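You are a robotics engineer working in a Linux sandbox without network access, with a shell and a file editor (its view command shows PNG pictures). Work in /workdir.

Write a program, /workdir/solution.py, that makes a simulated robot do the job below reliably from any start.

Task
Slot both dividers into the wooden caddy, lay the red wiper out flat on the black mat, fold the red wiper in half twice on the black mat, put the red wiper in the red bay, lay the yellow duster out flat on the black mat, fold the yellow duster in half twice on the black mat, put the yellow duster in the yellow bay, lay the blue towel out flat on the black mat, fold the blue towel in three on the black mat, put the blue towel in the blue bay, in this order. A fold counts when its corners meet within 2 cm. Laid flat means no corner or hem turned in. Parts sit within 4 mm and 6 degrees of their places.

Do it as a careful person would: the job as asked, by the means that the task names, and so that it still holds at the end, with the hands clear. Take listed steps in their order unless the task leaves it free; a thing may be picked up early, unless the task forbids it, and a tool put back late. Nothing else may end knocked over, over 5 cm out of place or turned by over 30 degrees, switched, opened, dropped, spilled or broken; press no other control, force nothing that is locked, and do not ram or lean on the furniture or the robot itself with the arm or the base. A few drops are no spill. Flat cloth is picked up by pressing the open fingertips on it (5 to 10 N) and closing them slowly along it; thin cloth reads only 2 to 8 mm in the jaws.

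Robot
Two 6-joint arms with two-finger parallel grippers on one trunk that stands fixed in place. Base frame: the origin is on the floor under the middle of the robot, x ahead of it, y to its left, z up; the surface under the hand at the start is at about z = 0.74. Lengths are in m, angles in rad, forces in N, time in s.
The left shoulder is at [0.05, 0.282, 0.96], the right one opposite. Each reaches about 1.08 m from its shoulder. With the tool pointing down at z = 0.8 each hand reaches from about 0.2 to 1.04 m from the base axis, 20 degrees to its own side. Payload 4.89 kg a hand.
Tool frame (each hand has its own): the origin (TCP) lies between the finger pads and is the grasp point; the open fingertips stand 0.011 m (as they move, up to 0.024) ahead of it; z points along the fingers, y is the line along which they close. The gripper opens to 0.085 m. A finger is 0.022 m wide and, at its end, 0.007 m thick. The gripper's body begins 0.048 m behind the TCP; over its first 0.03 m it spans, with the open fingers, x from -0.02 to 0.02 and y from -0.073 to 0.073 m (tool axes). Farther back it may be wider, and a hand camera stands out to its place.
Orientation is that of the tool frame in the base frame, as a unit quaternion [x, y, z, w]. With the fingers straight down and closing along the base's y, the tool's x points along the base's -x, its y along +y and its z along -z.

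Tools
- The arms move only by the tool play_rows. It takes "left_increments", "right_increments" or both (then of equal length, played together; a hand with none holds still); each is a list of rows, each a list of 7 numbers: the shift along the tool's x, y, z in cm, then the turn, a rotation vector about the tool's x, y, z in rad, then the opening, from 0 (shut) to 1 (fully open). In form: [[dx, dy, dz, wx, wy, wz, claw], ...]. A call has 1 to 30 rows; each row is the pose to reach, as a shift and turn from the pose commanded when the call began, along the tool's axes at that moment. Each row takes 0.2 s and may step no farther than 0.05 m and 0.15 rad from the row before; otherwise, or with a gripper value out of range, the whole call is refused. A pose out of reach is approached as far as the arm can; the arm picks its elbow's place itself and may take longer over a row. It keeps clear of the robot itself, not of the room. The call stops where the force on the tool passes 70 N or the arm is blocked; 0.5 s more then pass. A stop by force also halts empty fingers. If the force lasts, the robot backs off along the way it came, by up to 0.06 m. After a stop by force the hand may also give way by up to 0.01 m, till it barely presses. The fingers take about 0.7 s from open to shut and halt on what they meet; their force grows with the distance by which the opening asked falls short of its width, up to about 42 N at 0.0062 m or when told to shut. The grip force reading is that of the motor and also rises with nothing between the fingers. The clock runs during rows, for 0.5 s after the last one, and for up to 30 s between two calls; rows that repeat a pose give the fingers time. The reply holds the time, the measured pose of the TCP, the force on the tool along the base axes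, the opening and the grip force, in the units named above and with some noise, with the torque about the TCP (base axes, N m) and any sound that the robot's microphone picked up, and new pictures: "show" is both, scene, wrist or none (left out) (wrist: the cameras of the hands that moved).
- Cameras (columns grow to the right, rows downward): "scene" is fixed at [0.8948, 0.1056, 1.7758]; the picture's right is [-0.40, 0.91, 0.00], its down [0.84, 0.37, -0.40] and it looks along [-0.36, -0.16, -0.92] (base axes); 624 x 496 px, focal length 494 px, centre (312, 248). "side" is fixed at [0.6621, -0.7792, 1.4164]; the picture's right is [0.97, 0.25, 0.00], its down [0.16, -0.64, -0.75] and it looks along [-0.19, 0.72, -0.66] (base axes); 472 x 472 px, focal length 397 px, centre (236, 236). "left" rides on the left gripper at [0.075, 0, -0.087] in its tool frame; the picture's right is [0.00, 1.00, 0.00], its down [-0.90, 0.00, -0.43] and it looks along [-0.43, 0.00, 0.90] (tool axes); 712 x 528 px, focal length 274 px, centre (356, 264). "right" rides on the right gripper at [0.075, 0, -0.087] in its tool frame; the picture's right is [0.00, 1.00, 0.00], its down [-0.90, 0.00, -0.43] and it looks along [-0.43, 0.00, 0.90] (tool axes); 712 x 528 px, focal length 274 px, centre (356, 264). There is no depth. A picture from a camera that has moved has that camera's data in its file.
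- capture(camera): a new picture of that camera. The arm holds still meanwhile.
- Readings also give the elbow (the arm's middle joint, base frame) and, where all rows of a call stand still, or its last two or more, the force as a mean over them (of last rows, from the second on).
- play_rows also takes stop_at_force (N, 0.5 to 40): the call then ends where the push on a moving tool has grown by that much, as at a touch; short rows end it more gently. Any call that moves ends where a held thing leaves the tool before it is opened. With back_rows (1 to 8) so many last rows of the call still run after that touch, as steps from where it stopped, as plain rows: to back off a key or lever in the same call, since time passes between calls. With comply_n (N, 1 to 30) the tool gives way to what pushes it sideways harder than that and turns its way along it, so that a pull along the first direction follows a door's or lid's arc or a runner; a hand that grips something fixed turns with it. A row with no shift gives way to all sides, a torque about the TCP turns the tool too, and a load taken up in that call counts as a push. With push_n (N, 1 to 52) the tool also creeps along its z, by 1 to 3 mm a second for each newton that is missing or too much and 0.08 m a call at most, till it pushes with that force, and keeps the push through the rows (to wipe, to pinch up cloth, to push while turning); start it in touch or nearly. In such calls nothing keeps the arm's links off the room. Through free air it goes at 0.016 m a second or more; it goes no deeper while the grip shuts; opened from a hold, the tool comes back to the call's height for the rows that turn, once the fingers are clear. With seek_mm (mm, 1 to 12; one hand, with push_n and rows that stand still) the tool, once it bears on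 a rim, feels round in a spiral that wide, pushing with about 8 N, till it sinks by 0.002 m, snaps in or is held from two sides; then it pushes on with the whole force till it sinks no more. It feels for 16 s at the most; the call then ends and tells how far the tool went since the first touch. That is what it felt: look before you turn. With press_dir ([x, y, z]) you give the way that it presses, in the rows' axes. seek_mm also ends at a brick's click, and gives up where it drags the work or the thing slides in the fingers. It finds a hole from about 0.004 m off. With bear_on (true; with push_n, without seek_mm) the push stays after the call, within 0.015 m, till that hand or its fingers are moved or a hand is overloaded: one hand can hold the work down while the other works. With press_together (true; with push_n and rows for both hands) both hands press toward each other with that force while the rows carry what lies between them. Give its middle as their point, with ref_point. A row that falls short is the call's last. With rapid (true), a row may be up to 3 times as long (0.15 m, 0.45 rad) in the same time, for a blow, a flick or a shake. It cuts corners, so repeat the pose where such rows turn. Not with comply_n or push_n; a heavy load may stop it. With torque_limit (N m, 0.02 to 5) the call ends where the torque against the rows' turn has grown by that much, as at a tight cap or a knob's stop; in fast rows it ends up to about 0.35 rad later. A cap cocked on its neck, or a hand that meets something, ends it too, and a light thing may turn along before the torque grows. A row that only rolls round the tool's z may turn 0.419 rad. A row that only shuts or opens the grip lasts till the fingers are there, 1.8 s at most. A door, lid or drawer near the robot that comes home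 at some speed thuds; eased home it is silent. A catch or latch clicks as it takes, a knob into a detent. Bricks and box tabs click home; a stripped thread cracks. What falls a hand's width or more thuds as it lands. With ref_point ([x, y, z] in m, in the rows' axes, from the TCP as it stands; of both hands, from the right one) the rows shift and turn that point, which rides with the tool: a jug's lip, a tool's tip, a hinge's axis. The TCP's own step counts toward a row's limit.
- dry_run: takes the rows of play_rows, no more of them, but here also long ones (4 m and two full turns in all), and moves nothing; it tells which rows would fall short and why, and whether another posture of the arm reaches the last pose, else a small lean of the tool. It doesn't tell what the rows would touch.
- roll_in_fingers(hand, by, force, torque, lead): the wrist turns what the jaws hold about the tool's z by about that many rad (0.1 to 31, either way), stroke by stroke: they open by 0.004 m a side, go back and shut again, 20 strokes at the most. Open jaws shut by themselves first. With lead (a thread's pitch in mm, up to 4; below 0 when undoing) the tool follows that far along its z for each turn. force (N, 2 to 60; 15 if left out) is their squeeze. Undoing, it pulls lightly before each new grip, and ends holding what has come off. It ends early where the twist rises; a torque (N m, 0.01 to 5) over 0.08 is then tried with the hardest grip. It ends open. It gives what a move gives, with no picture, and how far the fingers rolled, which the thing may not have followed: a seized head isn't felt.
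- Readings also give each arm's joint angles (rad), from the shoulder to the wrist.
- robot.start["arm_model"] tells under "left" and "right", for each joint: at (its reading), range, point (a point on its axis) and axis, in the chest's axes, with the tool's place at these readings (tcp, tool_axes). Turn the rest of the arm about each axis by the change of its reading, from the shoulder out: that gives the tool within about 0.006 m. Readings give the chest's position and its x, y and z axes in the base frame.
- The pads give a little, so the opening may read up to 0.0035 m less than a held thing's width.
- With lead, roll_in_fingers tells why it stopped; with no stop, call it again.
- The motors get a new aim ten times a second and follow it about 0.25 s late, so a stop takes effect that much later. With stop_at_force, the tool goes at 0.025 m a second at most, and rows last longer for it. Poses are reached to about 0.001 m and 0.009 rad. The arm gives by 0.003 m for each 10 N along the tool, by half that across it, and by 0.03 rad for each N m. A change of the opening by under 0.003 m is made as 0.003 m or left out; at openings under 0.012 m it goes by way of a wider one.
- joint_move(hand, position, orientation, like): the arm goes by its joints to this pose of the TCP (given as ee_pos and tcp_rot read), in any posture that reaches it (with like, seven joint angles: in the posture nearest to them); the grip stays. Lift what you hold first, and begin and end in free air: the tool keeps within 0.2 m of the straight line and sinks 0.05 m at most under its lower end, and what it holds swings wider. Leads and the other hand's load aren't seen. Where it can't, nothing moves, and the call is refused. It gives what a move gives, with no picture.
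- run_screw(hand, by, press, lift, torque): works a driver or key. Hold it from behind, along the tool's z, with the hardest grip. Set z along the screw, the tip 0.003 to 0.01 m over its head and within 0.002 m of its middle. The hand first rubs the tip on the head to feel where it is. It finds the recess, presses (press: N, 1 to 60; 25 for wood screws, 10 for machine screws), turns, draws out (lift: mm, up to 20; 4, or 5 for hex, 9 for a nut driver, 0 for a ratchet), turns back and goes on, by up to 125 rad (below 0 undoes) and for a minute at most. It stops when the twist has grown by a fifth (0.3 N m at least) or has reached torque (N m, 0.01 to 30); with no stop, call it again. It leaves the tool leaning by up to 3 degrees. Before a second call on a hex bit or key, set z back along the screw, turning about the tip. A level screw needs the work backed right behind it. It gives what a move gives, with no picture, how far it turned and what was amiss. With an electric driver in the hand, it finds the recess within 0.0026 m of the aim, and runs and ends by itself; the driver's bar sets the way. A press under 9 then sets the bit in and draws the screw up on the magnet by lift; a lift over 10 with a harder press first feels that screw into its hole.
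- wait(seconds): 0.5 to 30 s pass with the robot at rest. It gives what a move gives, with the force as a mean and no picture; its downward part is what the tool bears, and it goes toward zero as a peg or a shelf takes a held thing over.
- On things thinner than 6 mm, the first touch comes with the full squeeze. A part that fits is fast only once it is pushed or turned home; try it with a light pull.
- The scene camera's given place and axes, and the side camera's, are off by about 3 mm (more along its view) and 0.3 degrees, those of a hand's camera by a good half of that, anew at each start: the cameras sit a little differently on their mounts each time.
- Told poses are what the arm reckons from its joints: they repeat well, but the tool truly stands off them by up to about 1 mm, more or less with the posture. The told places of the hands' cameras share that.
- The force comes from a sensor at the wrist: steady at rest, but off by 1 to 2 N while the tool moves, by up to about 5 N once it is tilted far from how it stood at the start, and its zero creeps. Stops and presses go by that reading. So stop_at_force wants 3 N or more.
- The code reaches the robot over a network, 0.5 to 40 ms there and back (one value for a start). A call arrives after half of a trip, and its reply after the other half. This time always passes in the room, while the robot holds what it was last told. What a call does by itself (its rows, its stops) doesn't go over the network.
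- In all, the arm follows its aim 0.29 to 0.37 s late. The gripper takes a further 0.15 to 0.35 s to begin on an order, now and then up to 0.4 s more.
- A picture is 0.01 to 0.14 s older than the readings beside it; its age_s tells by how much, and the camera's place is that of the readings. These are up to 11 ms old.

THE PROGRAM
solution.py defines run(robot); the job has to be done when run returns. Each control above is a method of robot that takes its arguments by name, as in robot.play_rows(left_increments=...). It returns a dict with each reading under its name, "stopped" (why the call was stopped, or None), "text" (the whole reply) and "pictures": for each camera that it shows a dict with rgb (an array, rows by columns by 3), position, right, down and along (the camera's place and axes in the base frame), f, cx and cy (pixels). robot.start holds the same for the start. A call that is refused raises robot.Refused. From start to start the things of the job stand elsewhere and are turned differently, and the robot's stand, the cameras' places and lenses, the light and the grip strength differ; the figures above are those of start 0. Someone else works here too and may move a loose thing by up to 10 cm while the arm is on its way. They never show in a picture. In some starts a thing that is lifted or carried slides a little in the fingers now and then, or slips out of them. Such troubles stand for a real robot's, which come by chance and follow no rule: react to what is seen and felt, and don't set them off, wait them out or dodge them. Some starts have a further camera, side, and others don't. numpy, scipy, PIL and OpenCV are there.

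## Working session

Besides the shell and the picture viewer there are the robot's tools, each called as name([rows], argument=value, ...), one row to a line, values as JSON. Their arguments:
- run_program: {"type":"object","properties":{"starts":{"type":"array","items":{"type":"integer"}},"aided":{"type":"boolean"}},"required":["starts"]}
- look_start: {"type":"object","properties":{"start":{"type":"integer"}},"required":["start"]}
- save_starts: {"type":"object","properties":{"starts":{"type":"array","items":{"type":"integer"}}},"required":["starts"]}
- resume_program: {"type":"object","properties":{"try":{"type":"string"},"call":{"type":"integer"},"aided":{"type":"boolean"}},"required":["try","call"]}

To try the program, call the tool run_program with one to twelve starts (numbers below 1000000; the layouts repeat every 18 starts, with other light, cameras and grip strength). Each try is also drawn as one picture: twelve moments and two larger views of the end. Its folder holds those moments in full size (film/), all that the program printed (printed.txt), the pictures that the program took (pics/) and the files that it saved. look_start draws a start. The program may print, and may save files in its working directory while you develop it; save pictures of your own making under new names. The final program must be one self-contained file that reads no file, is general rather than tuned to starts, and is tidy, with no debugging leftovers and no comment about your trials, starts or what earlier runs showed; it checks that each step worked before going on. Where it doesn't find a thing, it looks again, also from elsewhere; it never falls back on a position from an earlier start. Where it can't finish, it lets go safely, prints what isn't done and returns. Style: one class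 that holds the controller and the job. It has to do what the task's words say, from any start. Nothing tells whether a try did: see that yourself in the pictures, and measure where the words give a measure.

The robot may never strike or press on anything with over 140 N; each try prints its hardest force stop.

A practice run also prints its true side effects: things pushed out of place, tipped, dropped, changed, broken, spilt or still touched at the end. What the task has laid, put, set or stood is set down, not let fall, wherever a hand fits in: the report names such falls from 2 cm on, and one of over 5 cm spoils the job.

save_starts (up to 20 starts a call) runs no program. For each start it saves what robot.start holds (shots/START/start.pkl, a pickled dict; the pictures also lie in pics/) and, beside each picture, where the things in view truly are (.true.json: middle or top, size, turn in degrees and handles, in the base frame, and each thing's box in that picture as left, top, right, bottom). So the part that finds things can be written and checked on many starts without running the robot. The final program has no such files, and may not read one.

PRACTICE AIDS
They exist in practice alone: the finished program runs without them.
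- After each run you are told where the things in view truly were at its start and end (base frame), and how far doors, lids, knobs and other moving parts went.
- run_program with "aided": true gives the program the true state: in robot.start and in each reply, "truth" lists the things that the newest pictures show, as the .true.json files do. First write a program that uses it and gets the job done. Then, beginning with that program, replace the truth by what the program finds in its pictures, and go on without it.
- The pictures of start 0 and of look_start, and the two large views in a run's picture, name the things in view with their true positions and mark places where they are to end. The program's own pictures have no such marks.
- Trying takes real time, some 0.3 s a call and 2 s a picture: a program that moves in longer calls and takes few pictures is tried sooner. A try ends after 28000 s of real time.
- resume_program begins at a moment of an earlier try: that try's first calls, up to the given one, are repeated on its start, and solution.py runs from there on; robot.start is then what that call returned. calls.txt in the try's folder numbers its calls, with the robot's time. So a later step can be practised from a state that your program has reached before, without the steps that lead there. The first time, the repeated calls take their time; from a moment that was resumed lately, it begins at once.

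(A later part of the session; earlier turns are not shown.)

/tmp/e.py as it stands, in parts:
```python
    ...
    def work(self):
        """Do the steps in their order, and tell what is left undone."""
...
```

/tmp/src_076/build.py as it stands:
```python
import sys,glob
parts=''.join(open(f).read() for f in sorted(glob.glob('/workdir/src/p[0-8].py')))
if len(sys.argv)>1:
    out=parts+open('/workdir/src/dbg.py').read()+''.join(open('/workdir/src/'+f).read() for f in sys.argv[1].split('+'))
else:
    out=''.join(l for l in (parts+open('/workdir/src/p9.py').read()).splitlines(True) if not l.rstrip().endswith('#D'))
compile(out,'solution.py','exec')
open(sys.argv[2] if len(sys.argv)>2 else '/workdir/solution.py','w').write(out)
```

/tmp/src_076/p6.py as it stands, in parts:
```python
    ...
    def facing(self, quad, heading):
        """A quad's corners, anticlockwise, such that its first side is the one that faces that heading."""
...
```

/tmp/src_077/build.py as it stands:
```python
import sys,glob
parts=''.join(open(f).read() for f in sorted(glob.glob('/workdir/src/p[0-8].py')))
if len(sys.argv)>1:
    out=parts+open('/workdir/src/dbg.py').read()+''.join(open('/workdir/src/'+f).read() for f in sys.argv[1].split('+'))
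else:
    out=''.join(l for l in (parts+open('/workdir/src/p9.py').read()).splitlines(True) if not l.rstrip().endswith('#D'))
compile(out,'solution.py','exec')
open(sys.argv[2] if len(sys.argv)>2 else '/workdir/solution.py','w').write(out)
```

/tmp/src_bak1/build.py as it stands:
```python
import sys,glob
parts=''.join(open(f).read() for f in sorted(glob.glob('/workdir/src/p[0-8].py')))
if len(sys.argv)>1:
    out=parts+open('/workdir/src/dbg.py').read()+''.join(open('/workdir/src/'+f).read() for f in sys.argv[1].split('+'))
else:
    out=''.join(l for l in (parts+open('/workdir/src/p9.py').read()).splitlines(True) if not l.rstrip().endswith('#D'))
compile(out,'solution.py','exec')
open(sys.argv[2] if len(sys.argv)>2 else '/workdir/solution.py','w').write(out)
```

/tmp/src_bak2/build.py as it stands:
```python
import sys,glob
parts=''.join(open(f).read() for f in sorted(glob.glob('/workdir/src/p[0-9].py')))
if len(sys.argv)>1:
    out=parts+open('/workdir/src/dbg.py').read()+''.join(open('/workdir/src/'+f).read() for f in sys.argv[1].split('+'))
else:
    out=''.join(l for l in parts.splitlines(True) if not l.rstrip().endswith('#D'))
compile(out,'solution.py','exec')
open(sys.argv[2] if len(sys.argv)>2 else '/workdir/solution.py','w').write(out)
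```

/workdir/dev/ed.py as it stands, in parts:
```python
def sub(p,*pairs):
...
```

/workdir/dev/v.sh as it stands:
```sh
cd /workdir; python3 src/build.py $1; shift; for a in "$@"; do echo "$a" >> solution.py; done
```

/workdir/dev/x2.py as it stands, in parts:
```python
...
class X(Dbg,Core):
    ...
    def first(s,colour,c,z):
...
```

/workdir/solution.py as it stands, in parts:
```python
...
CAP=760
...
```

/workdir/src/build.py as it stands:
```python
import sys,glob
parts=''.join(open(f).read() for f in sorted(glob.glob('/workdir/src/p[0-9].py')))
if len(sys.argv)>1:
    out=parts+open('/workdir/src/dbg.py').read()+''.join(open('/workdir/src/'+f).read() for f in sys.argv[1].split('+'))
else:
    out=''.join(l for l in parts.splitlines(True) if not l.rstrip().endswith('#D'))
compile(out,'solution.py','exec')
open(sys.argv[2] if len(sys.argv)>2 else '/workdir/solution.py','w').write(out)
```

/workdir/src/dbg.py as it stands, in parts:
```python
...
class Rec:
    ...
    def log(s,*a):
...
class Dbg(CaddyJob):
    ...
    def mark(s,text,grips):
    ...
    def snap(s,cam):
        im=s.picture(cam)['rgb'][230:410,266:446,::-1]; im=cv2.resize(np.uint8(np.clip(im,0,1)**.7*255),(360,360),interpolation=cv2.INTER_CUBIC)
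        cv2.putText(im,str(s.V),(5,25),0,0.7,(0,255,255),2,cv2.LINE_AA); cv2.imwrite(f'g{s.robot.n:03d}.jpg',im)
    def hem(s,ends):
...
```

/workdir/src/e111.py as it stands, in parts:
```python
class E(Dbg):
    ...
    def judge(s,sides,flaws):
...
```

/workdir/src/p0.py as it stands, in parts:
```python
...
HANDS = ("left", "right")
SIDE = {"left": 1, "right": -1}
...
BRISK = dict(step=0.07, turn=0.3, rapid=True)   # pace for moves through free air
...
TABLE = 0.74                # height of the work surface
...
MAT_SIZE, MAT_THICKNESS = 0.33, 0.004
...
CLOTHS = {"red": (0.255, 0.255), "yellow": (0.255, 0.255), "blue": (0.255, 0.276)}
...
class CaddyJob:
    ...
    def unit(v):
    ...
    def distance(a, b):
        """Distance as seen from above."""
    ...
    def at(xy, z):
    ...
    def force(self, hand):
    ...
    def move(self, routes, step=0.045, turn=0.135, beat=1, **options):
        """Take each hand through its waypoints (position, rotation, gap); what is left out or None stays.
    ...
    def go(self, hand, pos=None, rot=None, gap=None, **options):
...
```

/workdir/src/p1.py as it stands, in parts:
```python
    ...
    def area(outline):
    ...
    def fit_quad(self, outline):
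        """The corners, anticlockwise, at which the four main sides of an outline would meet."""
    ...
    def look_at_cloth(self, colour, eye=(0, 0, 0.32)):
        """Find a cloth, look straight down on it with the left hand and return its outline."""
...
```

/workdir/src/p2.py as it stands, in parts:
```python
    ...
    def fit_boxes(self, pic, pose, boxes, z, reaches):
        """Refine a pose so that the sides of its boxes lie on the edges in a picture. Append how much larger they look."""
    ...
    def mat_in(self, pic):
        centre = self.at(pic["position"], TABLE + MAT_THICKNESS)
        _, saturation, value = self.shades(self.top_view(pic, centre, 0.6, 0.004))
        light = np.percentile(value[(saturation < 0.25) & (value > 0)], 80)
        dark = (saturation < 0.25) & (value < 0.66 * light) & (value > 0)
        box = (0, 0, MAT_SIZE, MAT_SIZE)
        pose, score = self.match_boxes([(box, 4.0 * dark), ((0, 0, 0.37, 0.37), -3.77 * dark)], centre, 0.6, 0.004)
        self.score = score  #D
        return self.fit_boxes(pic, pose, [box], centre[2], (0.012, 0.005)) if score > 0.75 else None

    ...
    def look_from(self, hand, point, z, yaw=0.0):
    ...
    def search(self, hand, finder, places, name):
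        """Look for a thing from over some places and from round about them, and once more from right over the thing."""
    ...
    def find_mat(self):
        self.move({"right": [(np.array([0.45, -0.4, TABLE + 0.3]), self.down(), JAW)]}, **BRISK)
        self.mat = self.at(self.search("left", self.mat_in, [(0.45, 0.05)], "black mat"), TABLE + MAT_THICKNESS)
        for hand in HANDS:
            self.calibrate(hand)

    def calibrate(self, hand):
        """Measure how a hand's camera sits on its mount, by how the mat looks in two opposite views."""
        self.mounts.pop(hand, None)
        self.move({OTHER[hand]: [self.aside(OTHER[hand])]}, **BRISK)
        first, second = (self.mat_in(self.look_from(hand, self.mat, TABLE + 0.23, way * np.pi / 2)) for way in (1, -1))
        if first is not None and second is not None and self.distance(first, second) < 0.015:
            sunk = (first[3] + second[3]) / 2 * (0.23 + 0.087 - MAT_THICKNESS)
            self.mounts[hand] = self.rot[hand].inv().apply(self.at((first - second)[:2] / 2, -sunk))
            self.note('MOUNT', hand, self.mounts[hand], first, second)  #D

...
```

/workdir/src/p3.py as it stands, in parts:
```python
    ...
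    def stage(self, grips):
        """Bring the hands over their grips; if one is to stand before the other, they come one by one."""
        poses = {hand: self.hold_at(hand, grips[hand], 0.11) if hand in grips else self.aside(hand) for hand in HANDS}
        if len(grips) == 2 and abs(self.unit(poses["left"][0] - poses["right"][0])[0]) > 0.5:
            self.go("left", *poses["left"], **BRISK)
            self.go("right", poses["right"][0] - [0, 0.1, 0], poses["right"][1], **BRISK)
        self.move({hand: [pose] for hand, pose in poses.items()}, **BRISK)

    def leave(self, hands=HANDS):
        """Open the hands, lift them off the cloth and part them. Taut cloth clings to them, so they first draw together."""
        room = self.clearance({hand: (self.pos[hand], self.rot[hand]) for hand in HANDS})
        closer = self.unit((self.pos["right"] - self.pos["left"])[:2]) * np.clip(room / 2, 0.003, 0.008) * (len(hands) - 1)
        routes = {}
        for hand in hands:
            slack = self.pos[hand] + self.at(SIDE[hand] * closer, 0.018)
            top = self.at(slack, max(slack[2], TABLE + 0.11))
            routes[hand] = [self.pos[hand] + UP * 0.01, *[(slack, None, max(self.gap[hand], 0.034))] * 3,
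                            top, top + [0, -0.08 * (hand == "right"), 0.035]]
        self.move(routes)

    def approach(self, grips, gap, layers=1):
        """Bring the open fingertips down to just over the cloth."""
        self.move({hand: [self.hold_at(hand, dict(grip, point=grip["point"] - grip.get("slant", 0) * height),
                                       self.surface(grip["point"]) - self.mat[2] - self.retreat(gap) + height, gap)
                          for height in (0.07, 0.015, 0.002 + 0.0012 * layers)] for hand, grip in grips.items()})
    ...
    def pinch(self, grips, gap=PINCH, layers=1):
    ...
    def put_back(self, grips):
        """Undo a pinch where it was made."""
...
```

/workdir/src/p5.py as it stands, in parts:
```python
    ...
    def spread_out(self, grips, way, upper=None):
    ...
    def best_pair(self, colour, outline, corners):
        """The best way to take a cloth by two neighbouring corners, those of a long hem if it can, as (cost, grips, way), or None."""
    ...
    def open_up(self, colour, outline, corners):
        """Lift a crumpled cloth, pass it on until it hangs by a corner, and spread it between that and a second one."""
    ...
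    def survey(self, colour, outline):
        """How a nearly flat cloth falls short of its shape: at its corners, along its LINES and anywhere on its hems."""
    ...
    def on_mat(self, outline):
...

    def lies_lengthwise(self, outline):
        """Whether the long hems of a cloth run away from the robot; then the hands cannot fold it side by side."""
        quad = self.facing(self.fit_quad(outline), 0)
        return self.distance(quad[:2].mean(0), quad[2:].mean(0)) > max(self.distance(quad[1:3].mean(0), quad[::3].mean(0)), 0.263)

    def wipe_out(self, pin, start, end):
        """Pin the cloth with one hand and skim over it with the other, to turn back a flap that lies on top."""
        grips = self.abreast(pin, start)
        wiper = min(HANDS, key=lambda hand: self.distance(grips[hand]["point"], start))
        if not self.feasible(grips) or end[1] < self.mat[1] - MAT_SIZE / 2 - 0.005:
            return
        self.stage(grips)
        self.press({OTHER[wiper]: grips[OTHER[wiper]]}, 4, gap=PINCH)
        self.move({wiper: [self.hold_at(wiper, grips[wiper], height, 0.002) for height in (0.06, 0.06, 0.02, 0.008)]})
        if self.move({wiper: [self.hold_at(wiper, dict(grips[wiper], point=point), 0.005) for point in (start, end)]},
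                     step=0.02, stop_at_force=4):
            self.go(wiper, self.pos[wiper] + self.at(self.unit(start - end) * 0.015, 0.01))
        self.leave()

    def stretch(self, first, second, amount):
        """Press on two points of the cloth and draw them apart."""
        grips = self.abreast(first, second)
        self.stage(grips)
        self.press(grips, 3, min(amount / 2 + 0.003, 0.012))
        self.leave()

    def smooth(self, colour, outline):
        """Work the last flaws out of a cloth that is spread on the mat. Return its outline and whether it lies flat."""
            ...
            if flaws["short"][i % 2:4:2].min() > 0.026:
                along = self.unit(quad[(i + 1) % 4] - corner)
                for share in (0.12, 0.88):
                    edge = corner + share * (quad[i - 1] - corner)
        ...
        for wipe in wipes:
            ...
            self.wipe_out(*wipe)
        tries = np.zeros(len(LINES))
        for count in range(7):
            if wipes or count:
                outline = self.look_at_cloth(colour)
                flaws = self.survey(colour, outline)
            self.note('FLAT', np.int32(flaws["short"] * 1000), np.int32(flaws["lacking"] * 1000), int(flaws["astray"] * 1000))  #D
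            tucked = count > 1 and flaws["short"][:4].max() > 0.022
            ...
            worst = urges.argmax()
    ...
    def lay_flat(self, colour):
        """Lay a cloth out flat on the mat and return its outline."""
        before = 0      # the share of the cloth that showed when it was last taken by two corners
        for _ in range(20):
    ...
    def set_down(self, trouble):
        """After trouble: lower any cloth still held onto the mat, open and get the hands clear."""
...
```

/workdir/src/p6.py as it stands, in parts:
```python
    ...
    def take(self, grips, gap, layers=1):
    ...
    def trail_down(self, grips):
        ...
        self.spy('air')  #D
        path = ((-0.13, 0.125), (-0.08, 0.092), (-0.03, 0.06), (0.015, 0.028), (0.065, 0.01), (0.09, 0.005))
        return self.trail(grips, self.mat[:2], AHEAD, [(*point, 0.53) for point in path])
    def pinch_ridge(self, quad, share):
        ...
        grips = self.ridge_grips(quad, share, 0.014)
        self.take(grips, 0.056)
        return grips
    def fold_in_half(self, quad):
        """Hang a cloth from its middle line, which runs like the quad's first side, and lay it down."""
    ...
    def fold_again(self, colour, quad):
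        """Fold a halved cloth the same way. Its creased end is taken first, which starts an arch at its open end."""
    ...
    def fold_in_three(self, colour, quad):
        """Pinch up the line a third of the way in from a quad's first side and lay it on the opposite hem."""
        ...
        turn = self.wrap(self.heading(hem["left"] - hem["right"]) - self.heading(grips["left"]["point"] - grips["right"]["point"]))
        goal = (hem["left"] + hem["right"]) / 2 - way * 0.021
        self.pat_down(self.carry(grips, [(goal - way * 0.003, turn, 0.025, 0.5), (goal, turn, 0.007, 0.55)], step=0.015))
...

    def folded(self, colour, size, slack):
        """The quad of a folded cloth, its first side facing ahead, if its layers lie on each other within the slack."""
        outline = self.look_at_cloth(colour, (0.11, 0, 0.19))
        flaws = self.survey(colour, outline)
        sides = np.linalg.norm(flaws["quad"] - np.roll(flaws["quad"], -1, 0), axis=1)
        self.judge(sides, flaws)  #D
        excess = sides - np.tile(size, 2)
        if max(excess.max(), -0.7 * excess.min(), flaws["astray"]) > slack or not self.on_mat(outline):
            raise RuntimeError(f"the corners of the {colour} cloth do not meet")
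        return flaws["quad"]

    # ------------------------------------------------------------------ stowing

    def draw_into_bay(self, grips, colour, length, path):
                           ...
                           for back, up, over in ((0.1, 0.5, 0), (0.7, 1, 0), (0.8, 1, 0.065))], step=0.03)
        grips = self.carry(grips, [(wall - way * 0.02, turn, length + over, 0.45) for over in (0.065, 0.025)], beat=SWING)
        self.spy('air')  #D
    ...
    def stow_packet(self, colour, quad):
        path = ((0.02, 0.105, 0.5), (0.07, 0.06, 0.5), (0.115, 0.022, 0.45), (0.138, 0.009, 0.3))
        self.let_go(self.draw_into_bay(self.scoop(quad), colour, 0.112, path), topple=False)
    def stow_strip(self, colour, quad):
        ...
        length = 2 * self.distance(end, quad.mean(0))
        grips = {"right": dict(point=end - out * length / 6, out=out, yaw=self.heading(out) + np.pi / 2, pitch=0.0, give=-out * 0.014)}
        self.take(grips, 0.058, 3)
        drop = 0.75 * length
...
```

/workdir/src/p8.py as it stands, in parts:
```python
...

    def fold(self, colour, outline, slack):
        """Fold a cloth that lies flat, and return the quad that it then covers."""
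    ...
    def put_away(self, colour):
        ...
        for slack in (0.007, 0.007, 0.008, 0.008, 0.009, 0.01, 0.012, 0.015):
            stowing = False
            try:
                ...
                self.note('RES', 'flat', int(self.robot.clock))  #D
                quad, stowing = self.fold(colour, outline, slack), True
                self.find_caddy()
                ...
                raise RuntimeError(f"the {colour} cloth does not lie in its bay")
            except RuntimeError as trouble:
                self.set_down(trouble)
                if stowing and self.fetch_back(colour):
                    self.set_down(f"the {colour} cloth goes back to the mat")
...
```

View /workdir/dev/m.png

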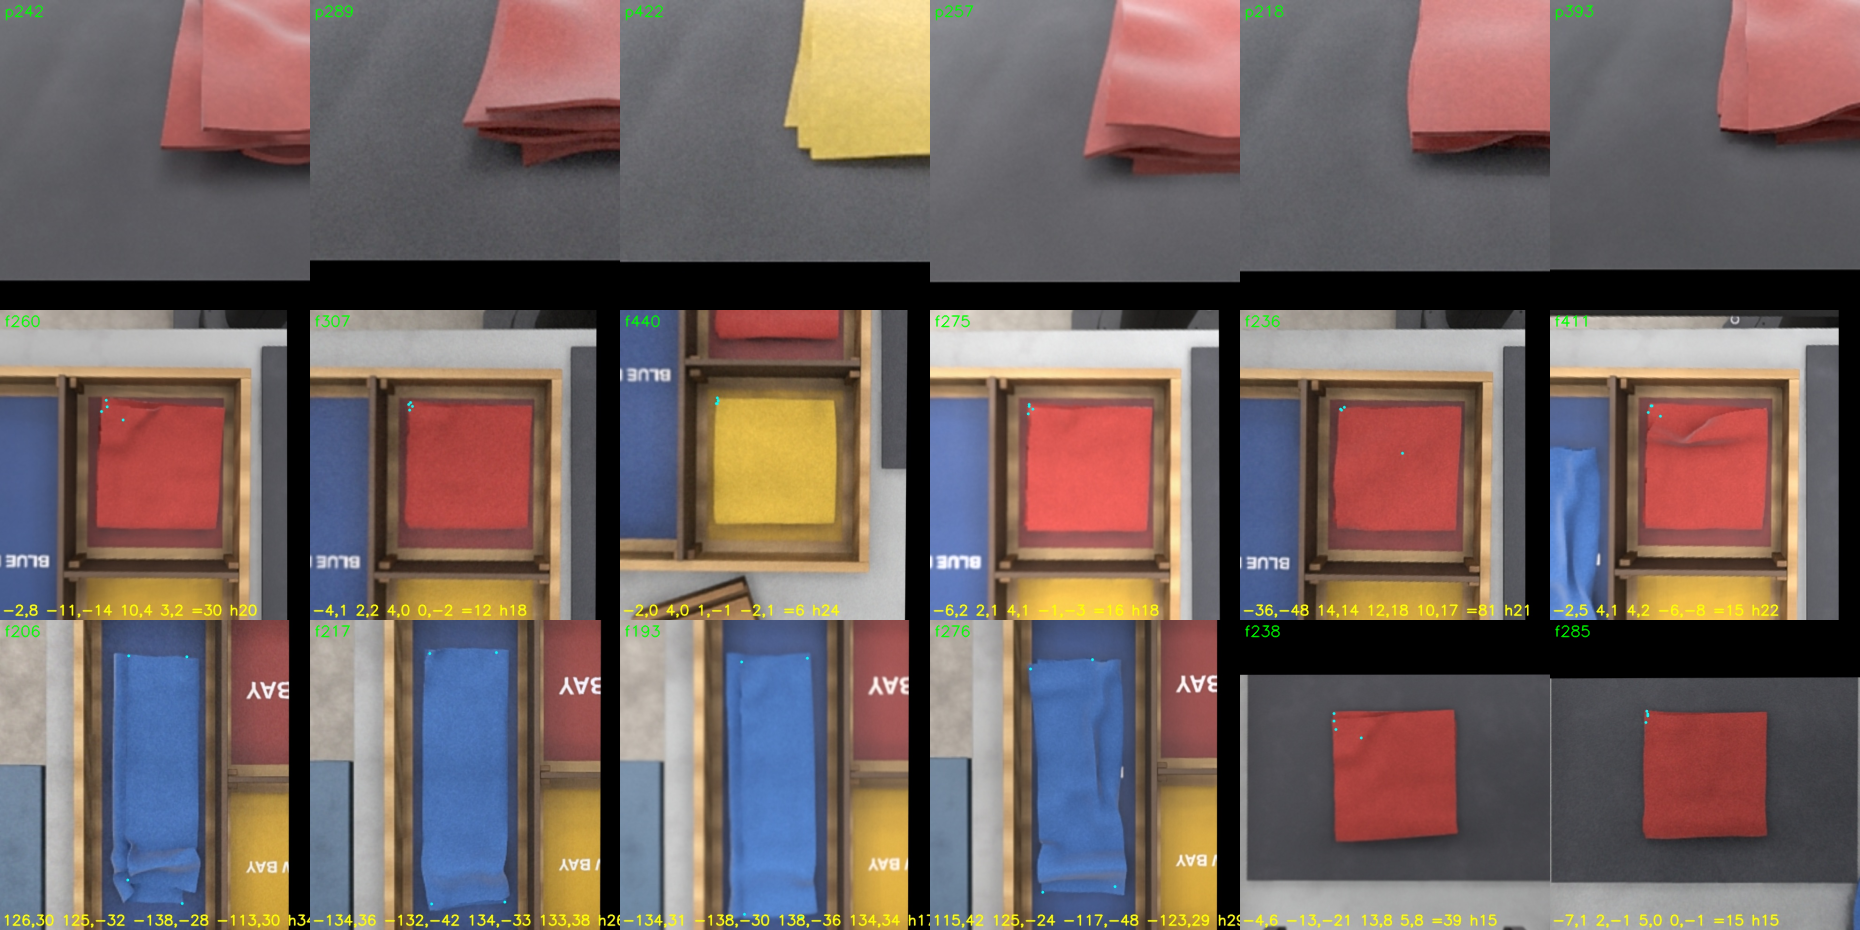

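```bash
cd /workdir; cp -r src /tmp/src_bak3; cat dev/ed.py; python3 - <<'E'
import sys; sys.path.insert(0,'dev')
from ed import sub
sub('p2.py','''        first, second = (self.mat_in(self.look_from(hand, self.mat, TABLE + 0.23, way * np.pi / 2)) for way in (1, -1))
        if first is not None and second is not None and self.distance(first, second) < 0.015:
            sunk = (first[3] + second[3]) / 2 * (0.23 + 0.087 - MAT_THICKNESS)
''','''        first, second = (self.fit_boxes(self.look_from(hand, self.mat - [0, 0.03 * way, 0], TABLE + 0.25, way * np.pi / 2),
                                        mat[:3], [(0, 0, MAT_SIZE, MAT_SIZE)], self.mat[2], (0.012, 0.005)) for way in (1, -1))
        if self.distance(first, second) < 0.011:
            glare = 0.006   # a dark mat on a bright table looks smaller by this share
            sunk = ((first[3] + second[3]) / 2 + glare) * 0.3
''',"def calibrate(self, hand):","def calibrate(self, hand, mat):",
'''        self.mat = self.at(self.search("left", self.mat_in, [(0.45, 0.05)], "black mat"), TABLE + MAT_THICKNESS)
''','''        mat = self.search("left", self.mat_in, [(0.45, 0.05)], "black mat")
        self.mat = self.at(mat, TABLE + MAT_THICKNESS)
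''',"self.calibrate(hand)","self.calibrate(hand, mat)","if score > 0.75 else None","if score > 0.68 else None")
sub('p3.py','''            self.go("left", *poses["left"], **BRISK)
            self.go("right", poses["right"][0] - [0, 0.1, 0], poses["right"][1], **BRISK)
''','''            (pos, rot, _), now = poses["right"], self.pos["right"]
            clear = min(self.pos["left"][1] - 0.26, poses["left"][0][1] - 0.26, pos[1] - 0.1)
            self.move({"left": [self.pos["left"], poses["left"]],
                       "right": [np.array([now[0], min(now[1], clear), now[2]]), (np.array([pos[0], clear, pos[2]]), rot)]}, **BRISK)
''','''                            top, top + [0, -0.08 * (hand == "right"), 0.035]]
        self.move(routes)
''','''                            top, top + [0, -0.08 * (hand == "right"), 0.035]]
        self.move(routes)
        line = self.unit(self.pos["right"] - self.pos["left"])
        if min(self.force(hand) @ line * SIDE[hand] for hand in HANDS) > 3:
            self.move({hand: [route[-2], *[(route[1][0] + self.at(SIDE[hand] * closer, 0), None, 0.06)] * 5, *route[-2:]]
                       for hand, route in routes.items()})
''')
sub('p5.py',('    def wipe_out(','    def stretch('),'',
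('        flaws = self.survey(colour, outline)\n        quad, middle, wipes','        tries = np.zeros'),'',
'''            if wipes or count:
                outline = self.look_at_cloth(colour)
                flaws = self.survey(colour, outline)
''','''            if count:
                outline = self.look_at_cloth(colour)
            flaws = self.survey(colour, outline)
''',
('    def lies_lengthwise(','    def stretch('),'''    def lies_lengthwise(self, colour, outline):
        """Whether the long hems of an oblong cloth run away from the robot; then the hands cannot fold it side by side."""
        quad = self.facing(self.fit_quad(outline), 0)
        along, across = self.distance(quad[:2].mean(0), quad[2:].mean(0)), self.distance(quad[1:3].mean(0), quad[::3].mean(0))
        return np.ptp(CLOTHS[colour]) > 0 and along > max(across, 0.263)

''',
('        before = 0      # the share','            except RuntimeError as trouble:\n                self.set_down(trouble)\n        raise RuntimeError(f"the {colour} cloth does not come'),
'''        spreadings = 0      # how often in a row the cloth has been taken by two corners
        for _ in range(24):
            try:
                outline = self.look_at_cloth(colour)
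                share = self.area(outline) / np.prod(CLOTHS[colour])
                spread = share > 0.85 and self.area(self.fit_quad(outline)) < self.area(outline) + 0.003
                if spread and self.on_mat(outline) and not self.lies_lengthwise(colour, outline):
                    outline, flat = self.smooth(colour, outline)
                    if flat and not self.lies_lengthwise(colour, outline):
                        return outline
                corners = self.corners(outline)
                pair = self.best_pair(colour, outline, corners) if share > (0.56, 0.72, 0.8, 9)[spreadings] else None
                spreadings = spreadings + 1 if pair else 0
                if not pair:
                    self.open_up(colour, outline, corners)
                    continue
                _, grips, way = pair
                self.mark('P', grips.values())  #D
                if self.pinch(grips):
                    upper = min(HANDS, key=lambda hand: self.distance(grips[hand]["point"], outline.mean(0)))
                    self.spread_out(grips, way, upper if share < 0.78 else None)
                else:
                    self.put_back(grips)
''')
sub('p6.py',"path = ((-0.13, 0.125), (-0.08, 0.092), (-0.03, 0.06), (0.015, 0.028), (0.065, 0.01), (0.09, 0.005))",
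"path = ((-0.155, 0.12), (-0.15, 0.105), (-0.1, 0.092), (-0.055, 0.076), (-0.01, 0.052), (0.03, 0.028), (0.07, 0.01), (0.095, 0.005))",
"self.take(grips, 0.056)","self.take(grips, 0.05)","- way * 0.021","- way * 0.031",
('    def folded(','    # ------------------------------------------------------------------ stowing'),'''    def folded(self, colour, size, slack):
        """The quad of a folded cloth, its first side facing ahead, if its size and its shape are true within the two slacks."""
        outline = self.look_at_cloth(colour, (0.11, 0, 0.19))
        flaws = self.survey(colour, outline)
        sides = np.linalg.norm(flaws["quad"] - np.roll(flaws["quad"], -1, 0), axis=1)
        self.judge(sides, flaws)  #D
        if np.abs(sides - np.tile(size, 2)).max() > slack[0] or flaws["astray"] > slack[1] or not self.on_mat(outline):
            raise RuntimeError(f"the corners of the {colour} cloth do not meet")
        return flaws["quad"]

''',
"[(wall - way * 0.02, turn, length + over, 0.45) for over in (0.065, 0.025)]","[(wall - way * 0.05, turn, length + over, 0.45) for over in (0.065, 0.025)]",
"path = ((0.02, 0.105, 0.5), (0.07, 0.06, 0.5), (0.115, 0.022, 0.45), (0.138, 0.009, 0.3))",
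"path = ((-0.025, 0.122, 0.5), (0.02, 0.1, 0.5), (0.07, 0.06, 0.5), (0.11, 0.024, 0.42), (0.126, 0.009, 0.27))",
"point=end - out * length / 6,","point=end - out * 0.044,","self.take(grips, 0.058, 3)","self.take(grips, 0.052, 3)")
sub('p8.py',('    def fold(self','            stowing = False'),'''    def fold(self, colour, outline, leniency):
        """Fold a cloth that lies flat, and return the quad that it then covers. Its creases make it look a little larger."""
        size, quad = np.array(CLOTHS[colour][::-1]), self.fit_quad(outline)
        if colour == "blue":
            self.fold_in_three(colour, self.facing(quad, np.pi))
            return self.folded(colour, size / (1, 3) + 0.004, np.multiply((0.011, 0.007), leniency))
        self.fold_in_half(self.facing(quad, 0))
        quad = self.folded(colour, size / (1, 2) + 0.0015, np.multiply((0.006, 0.005), leniency))
        self.fold_again(colour, self.facing(quad, np.pi / 2))
        return self.folded(colour, size / 2 + 0.003, np.multiply((0.008, 0.007), leniency))

    def put_away(self, colour):
        """Lay a cloth out flat, fold it and put it in its bay. If a step fails, begin again on the mat."""
        for leniency in (1, 1, 1, 1.1, 1.2, 1.3, 1.6, 2):
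'''
,"self.fold(colour, outline, slack)","self.fold(colour, outline, leniency)")
E
sed -i 's/cv2.putText(im,str(s.V),(5,25),0,0.7,(0,255,255),2,cv2.LINE_AA); //' src/dbg.py
grep -n "def stretch" -B8 src/p5.py | head -30; sh dev/v.sh e111.py CAP=1330 "DIV=lambda k:0" "ORDER=lambda k:['red','blue']"; timeout 550 python3 src/fake.py 7 14 17 8 2>&1 | head -30 | cut -c1-300
```

```text
def sub(p,*pairs):
    p='/workdir/src/'+p; s=open(p).read()
    for a,b in zip(pairs[::2],pairs[1::2]):
        if isinstance(a,tuple): i=s.index(a[0]); j=s.index(a[1],i+1) if a[1] else len(s); s=s[:i]+b+s[j:]
        else:
            assert a in s,a
            s=s.replace(a,b)
    open(p,'w').write(s)
128-        return np.abs(outline - self.mat[:2]).max() < MAT_SIZE / 2 + 0.002
129-
130-    def lies_lengthwise(self, colour, outline):
131-        """Whether the long hems of an oblong cloth run away from the robot; then the hands cannot fold it side by side."""
132-        quad = self.facing(self.fit_quad(outline), 0)
133-        along, across = self.distance(quad[:2].mean(0), quad[2:].mean(0)), self.distance(quad[1:3].mean(0), quad[::3].mean(0))
134-        return np.ptp(CLOTHS[colour]) > 0 and along > max(across, 0.263)
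135-
136:    def stretch(self, first, second, amount):
7 481 S; Sh249; P; P; P; s1:12; s5:12; s0:16; S; Sh249; P; P; P; s2:7; s0:14; s5:15 {'reach right stretch/stage'}
14 430 S; Sh248; P; P; P; s5:15; S; Sh249; P; P; P {'reach left drag_down/release'}
17 442 S; Sh249; P; P; P; s4:26; s5:9; S; Sh248; P; P; P {'reach left drag_down/release'}
8 477 S; Sh248; P; P; P; s5:9; s0:15; s2:13; S; Sh249; P; P; P; s4:10; s5:12 set()
```

```bash
cd /workdir; cat > src/e112.py <<'E'
class E(Dbg):
    def lay_flat(s,colour):
        s.colour=colour; o=Dbg.lay_flat(s,colour); s.robot.cap=min(max(s.robot.cap,s.robot.clock+120),CAP+100); return o
def run(robot):
    r=Rec(robot); s=E(r); r.cap=CAP
    try: s.work()
    except TimeUp: pass
    except Exception: r.log(traceback.format_exc())
E
sh dev/v.sh e112.py CAP=1100
```

```text
(no output)
```

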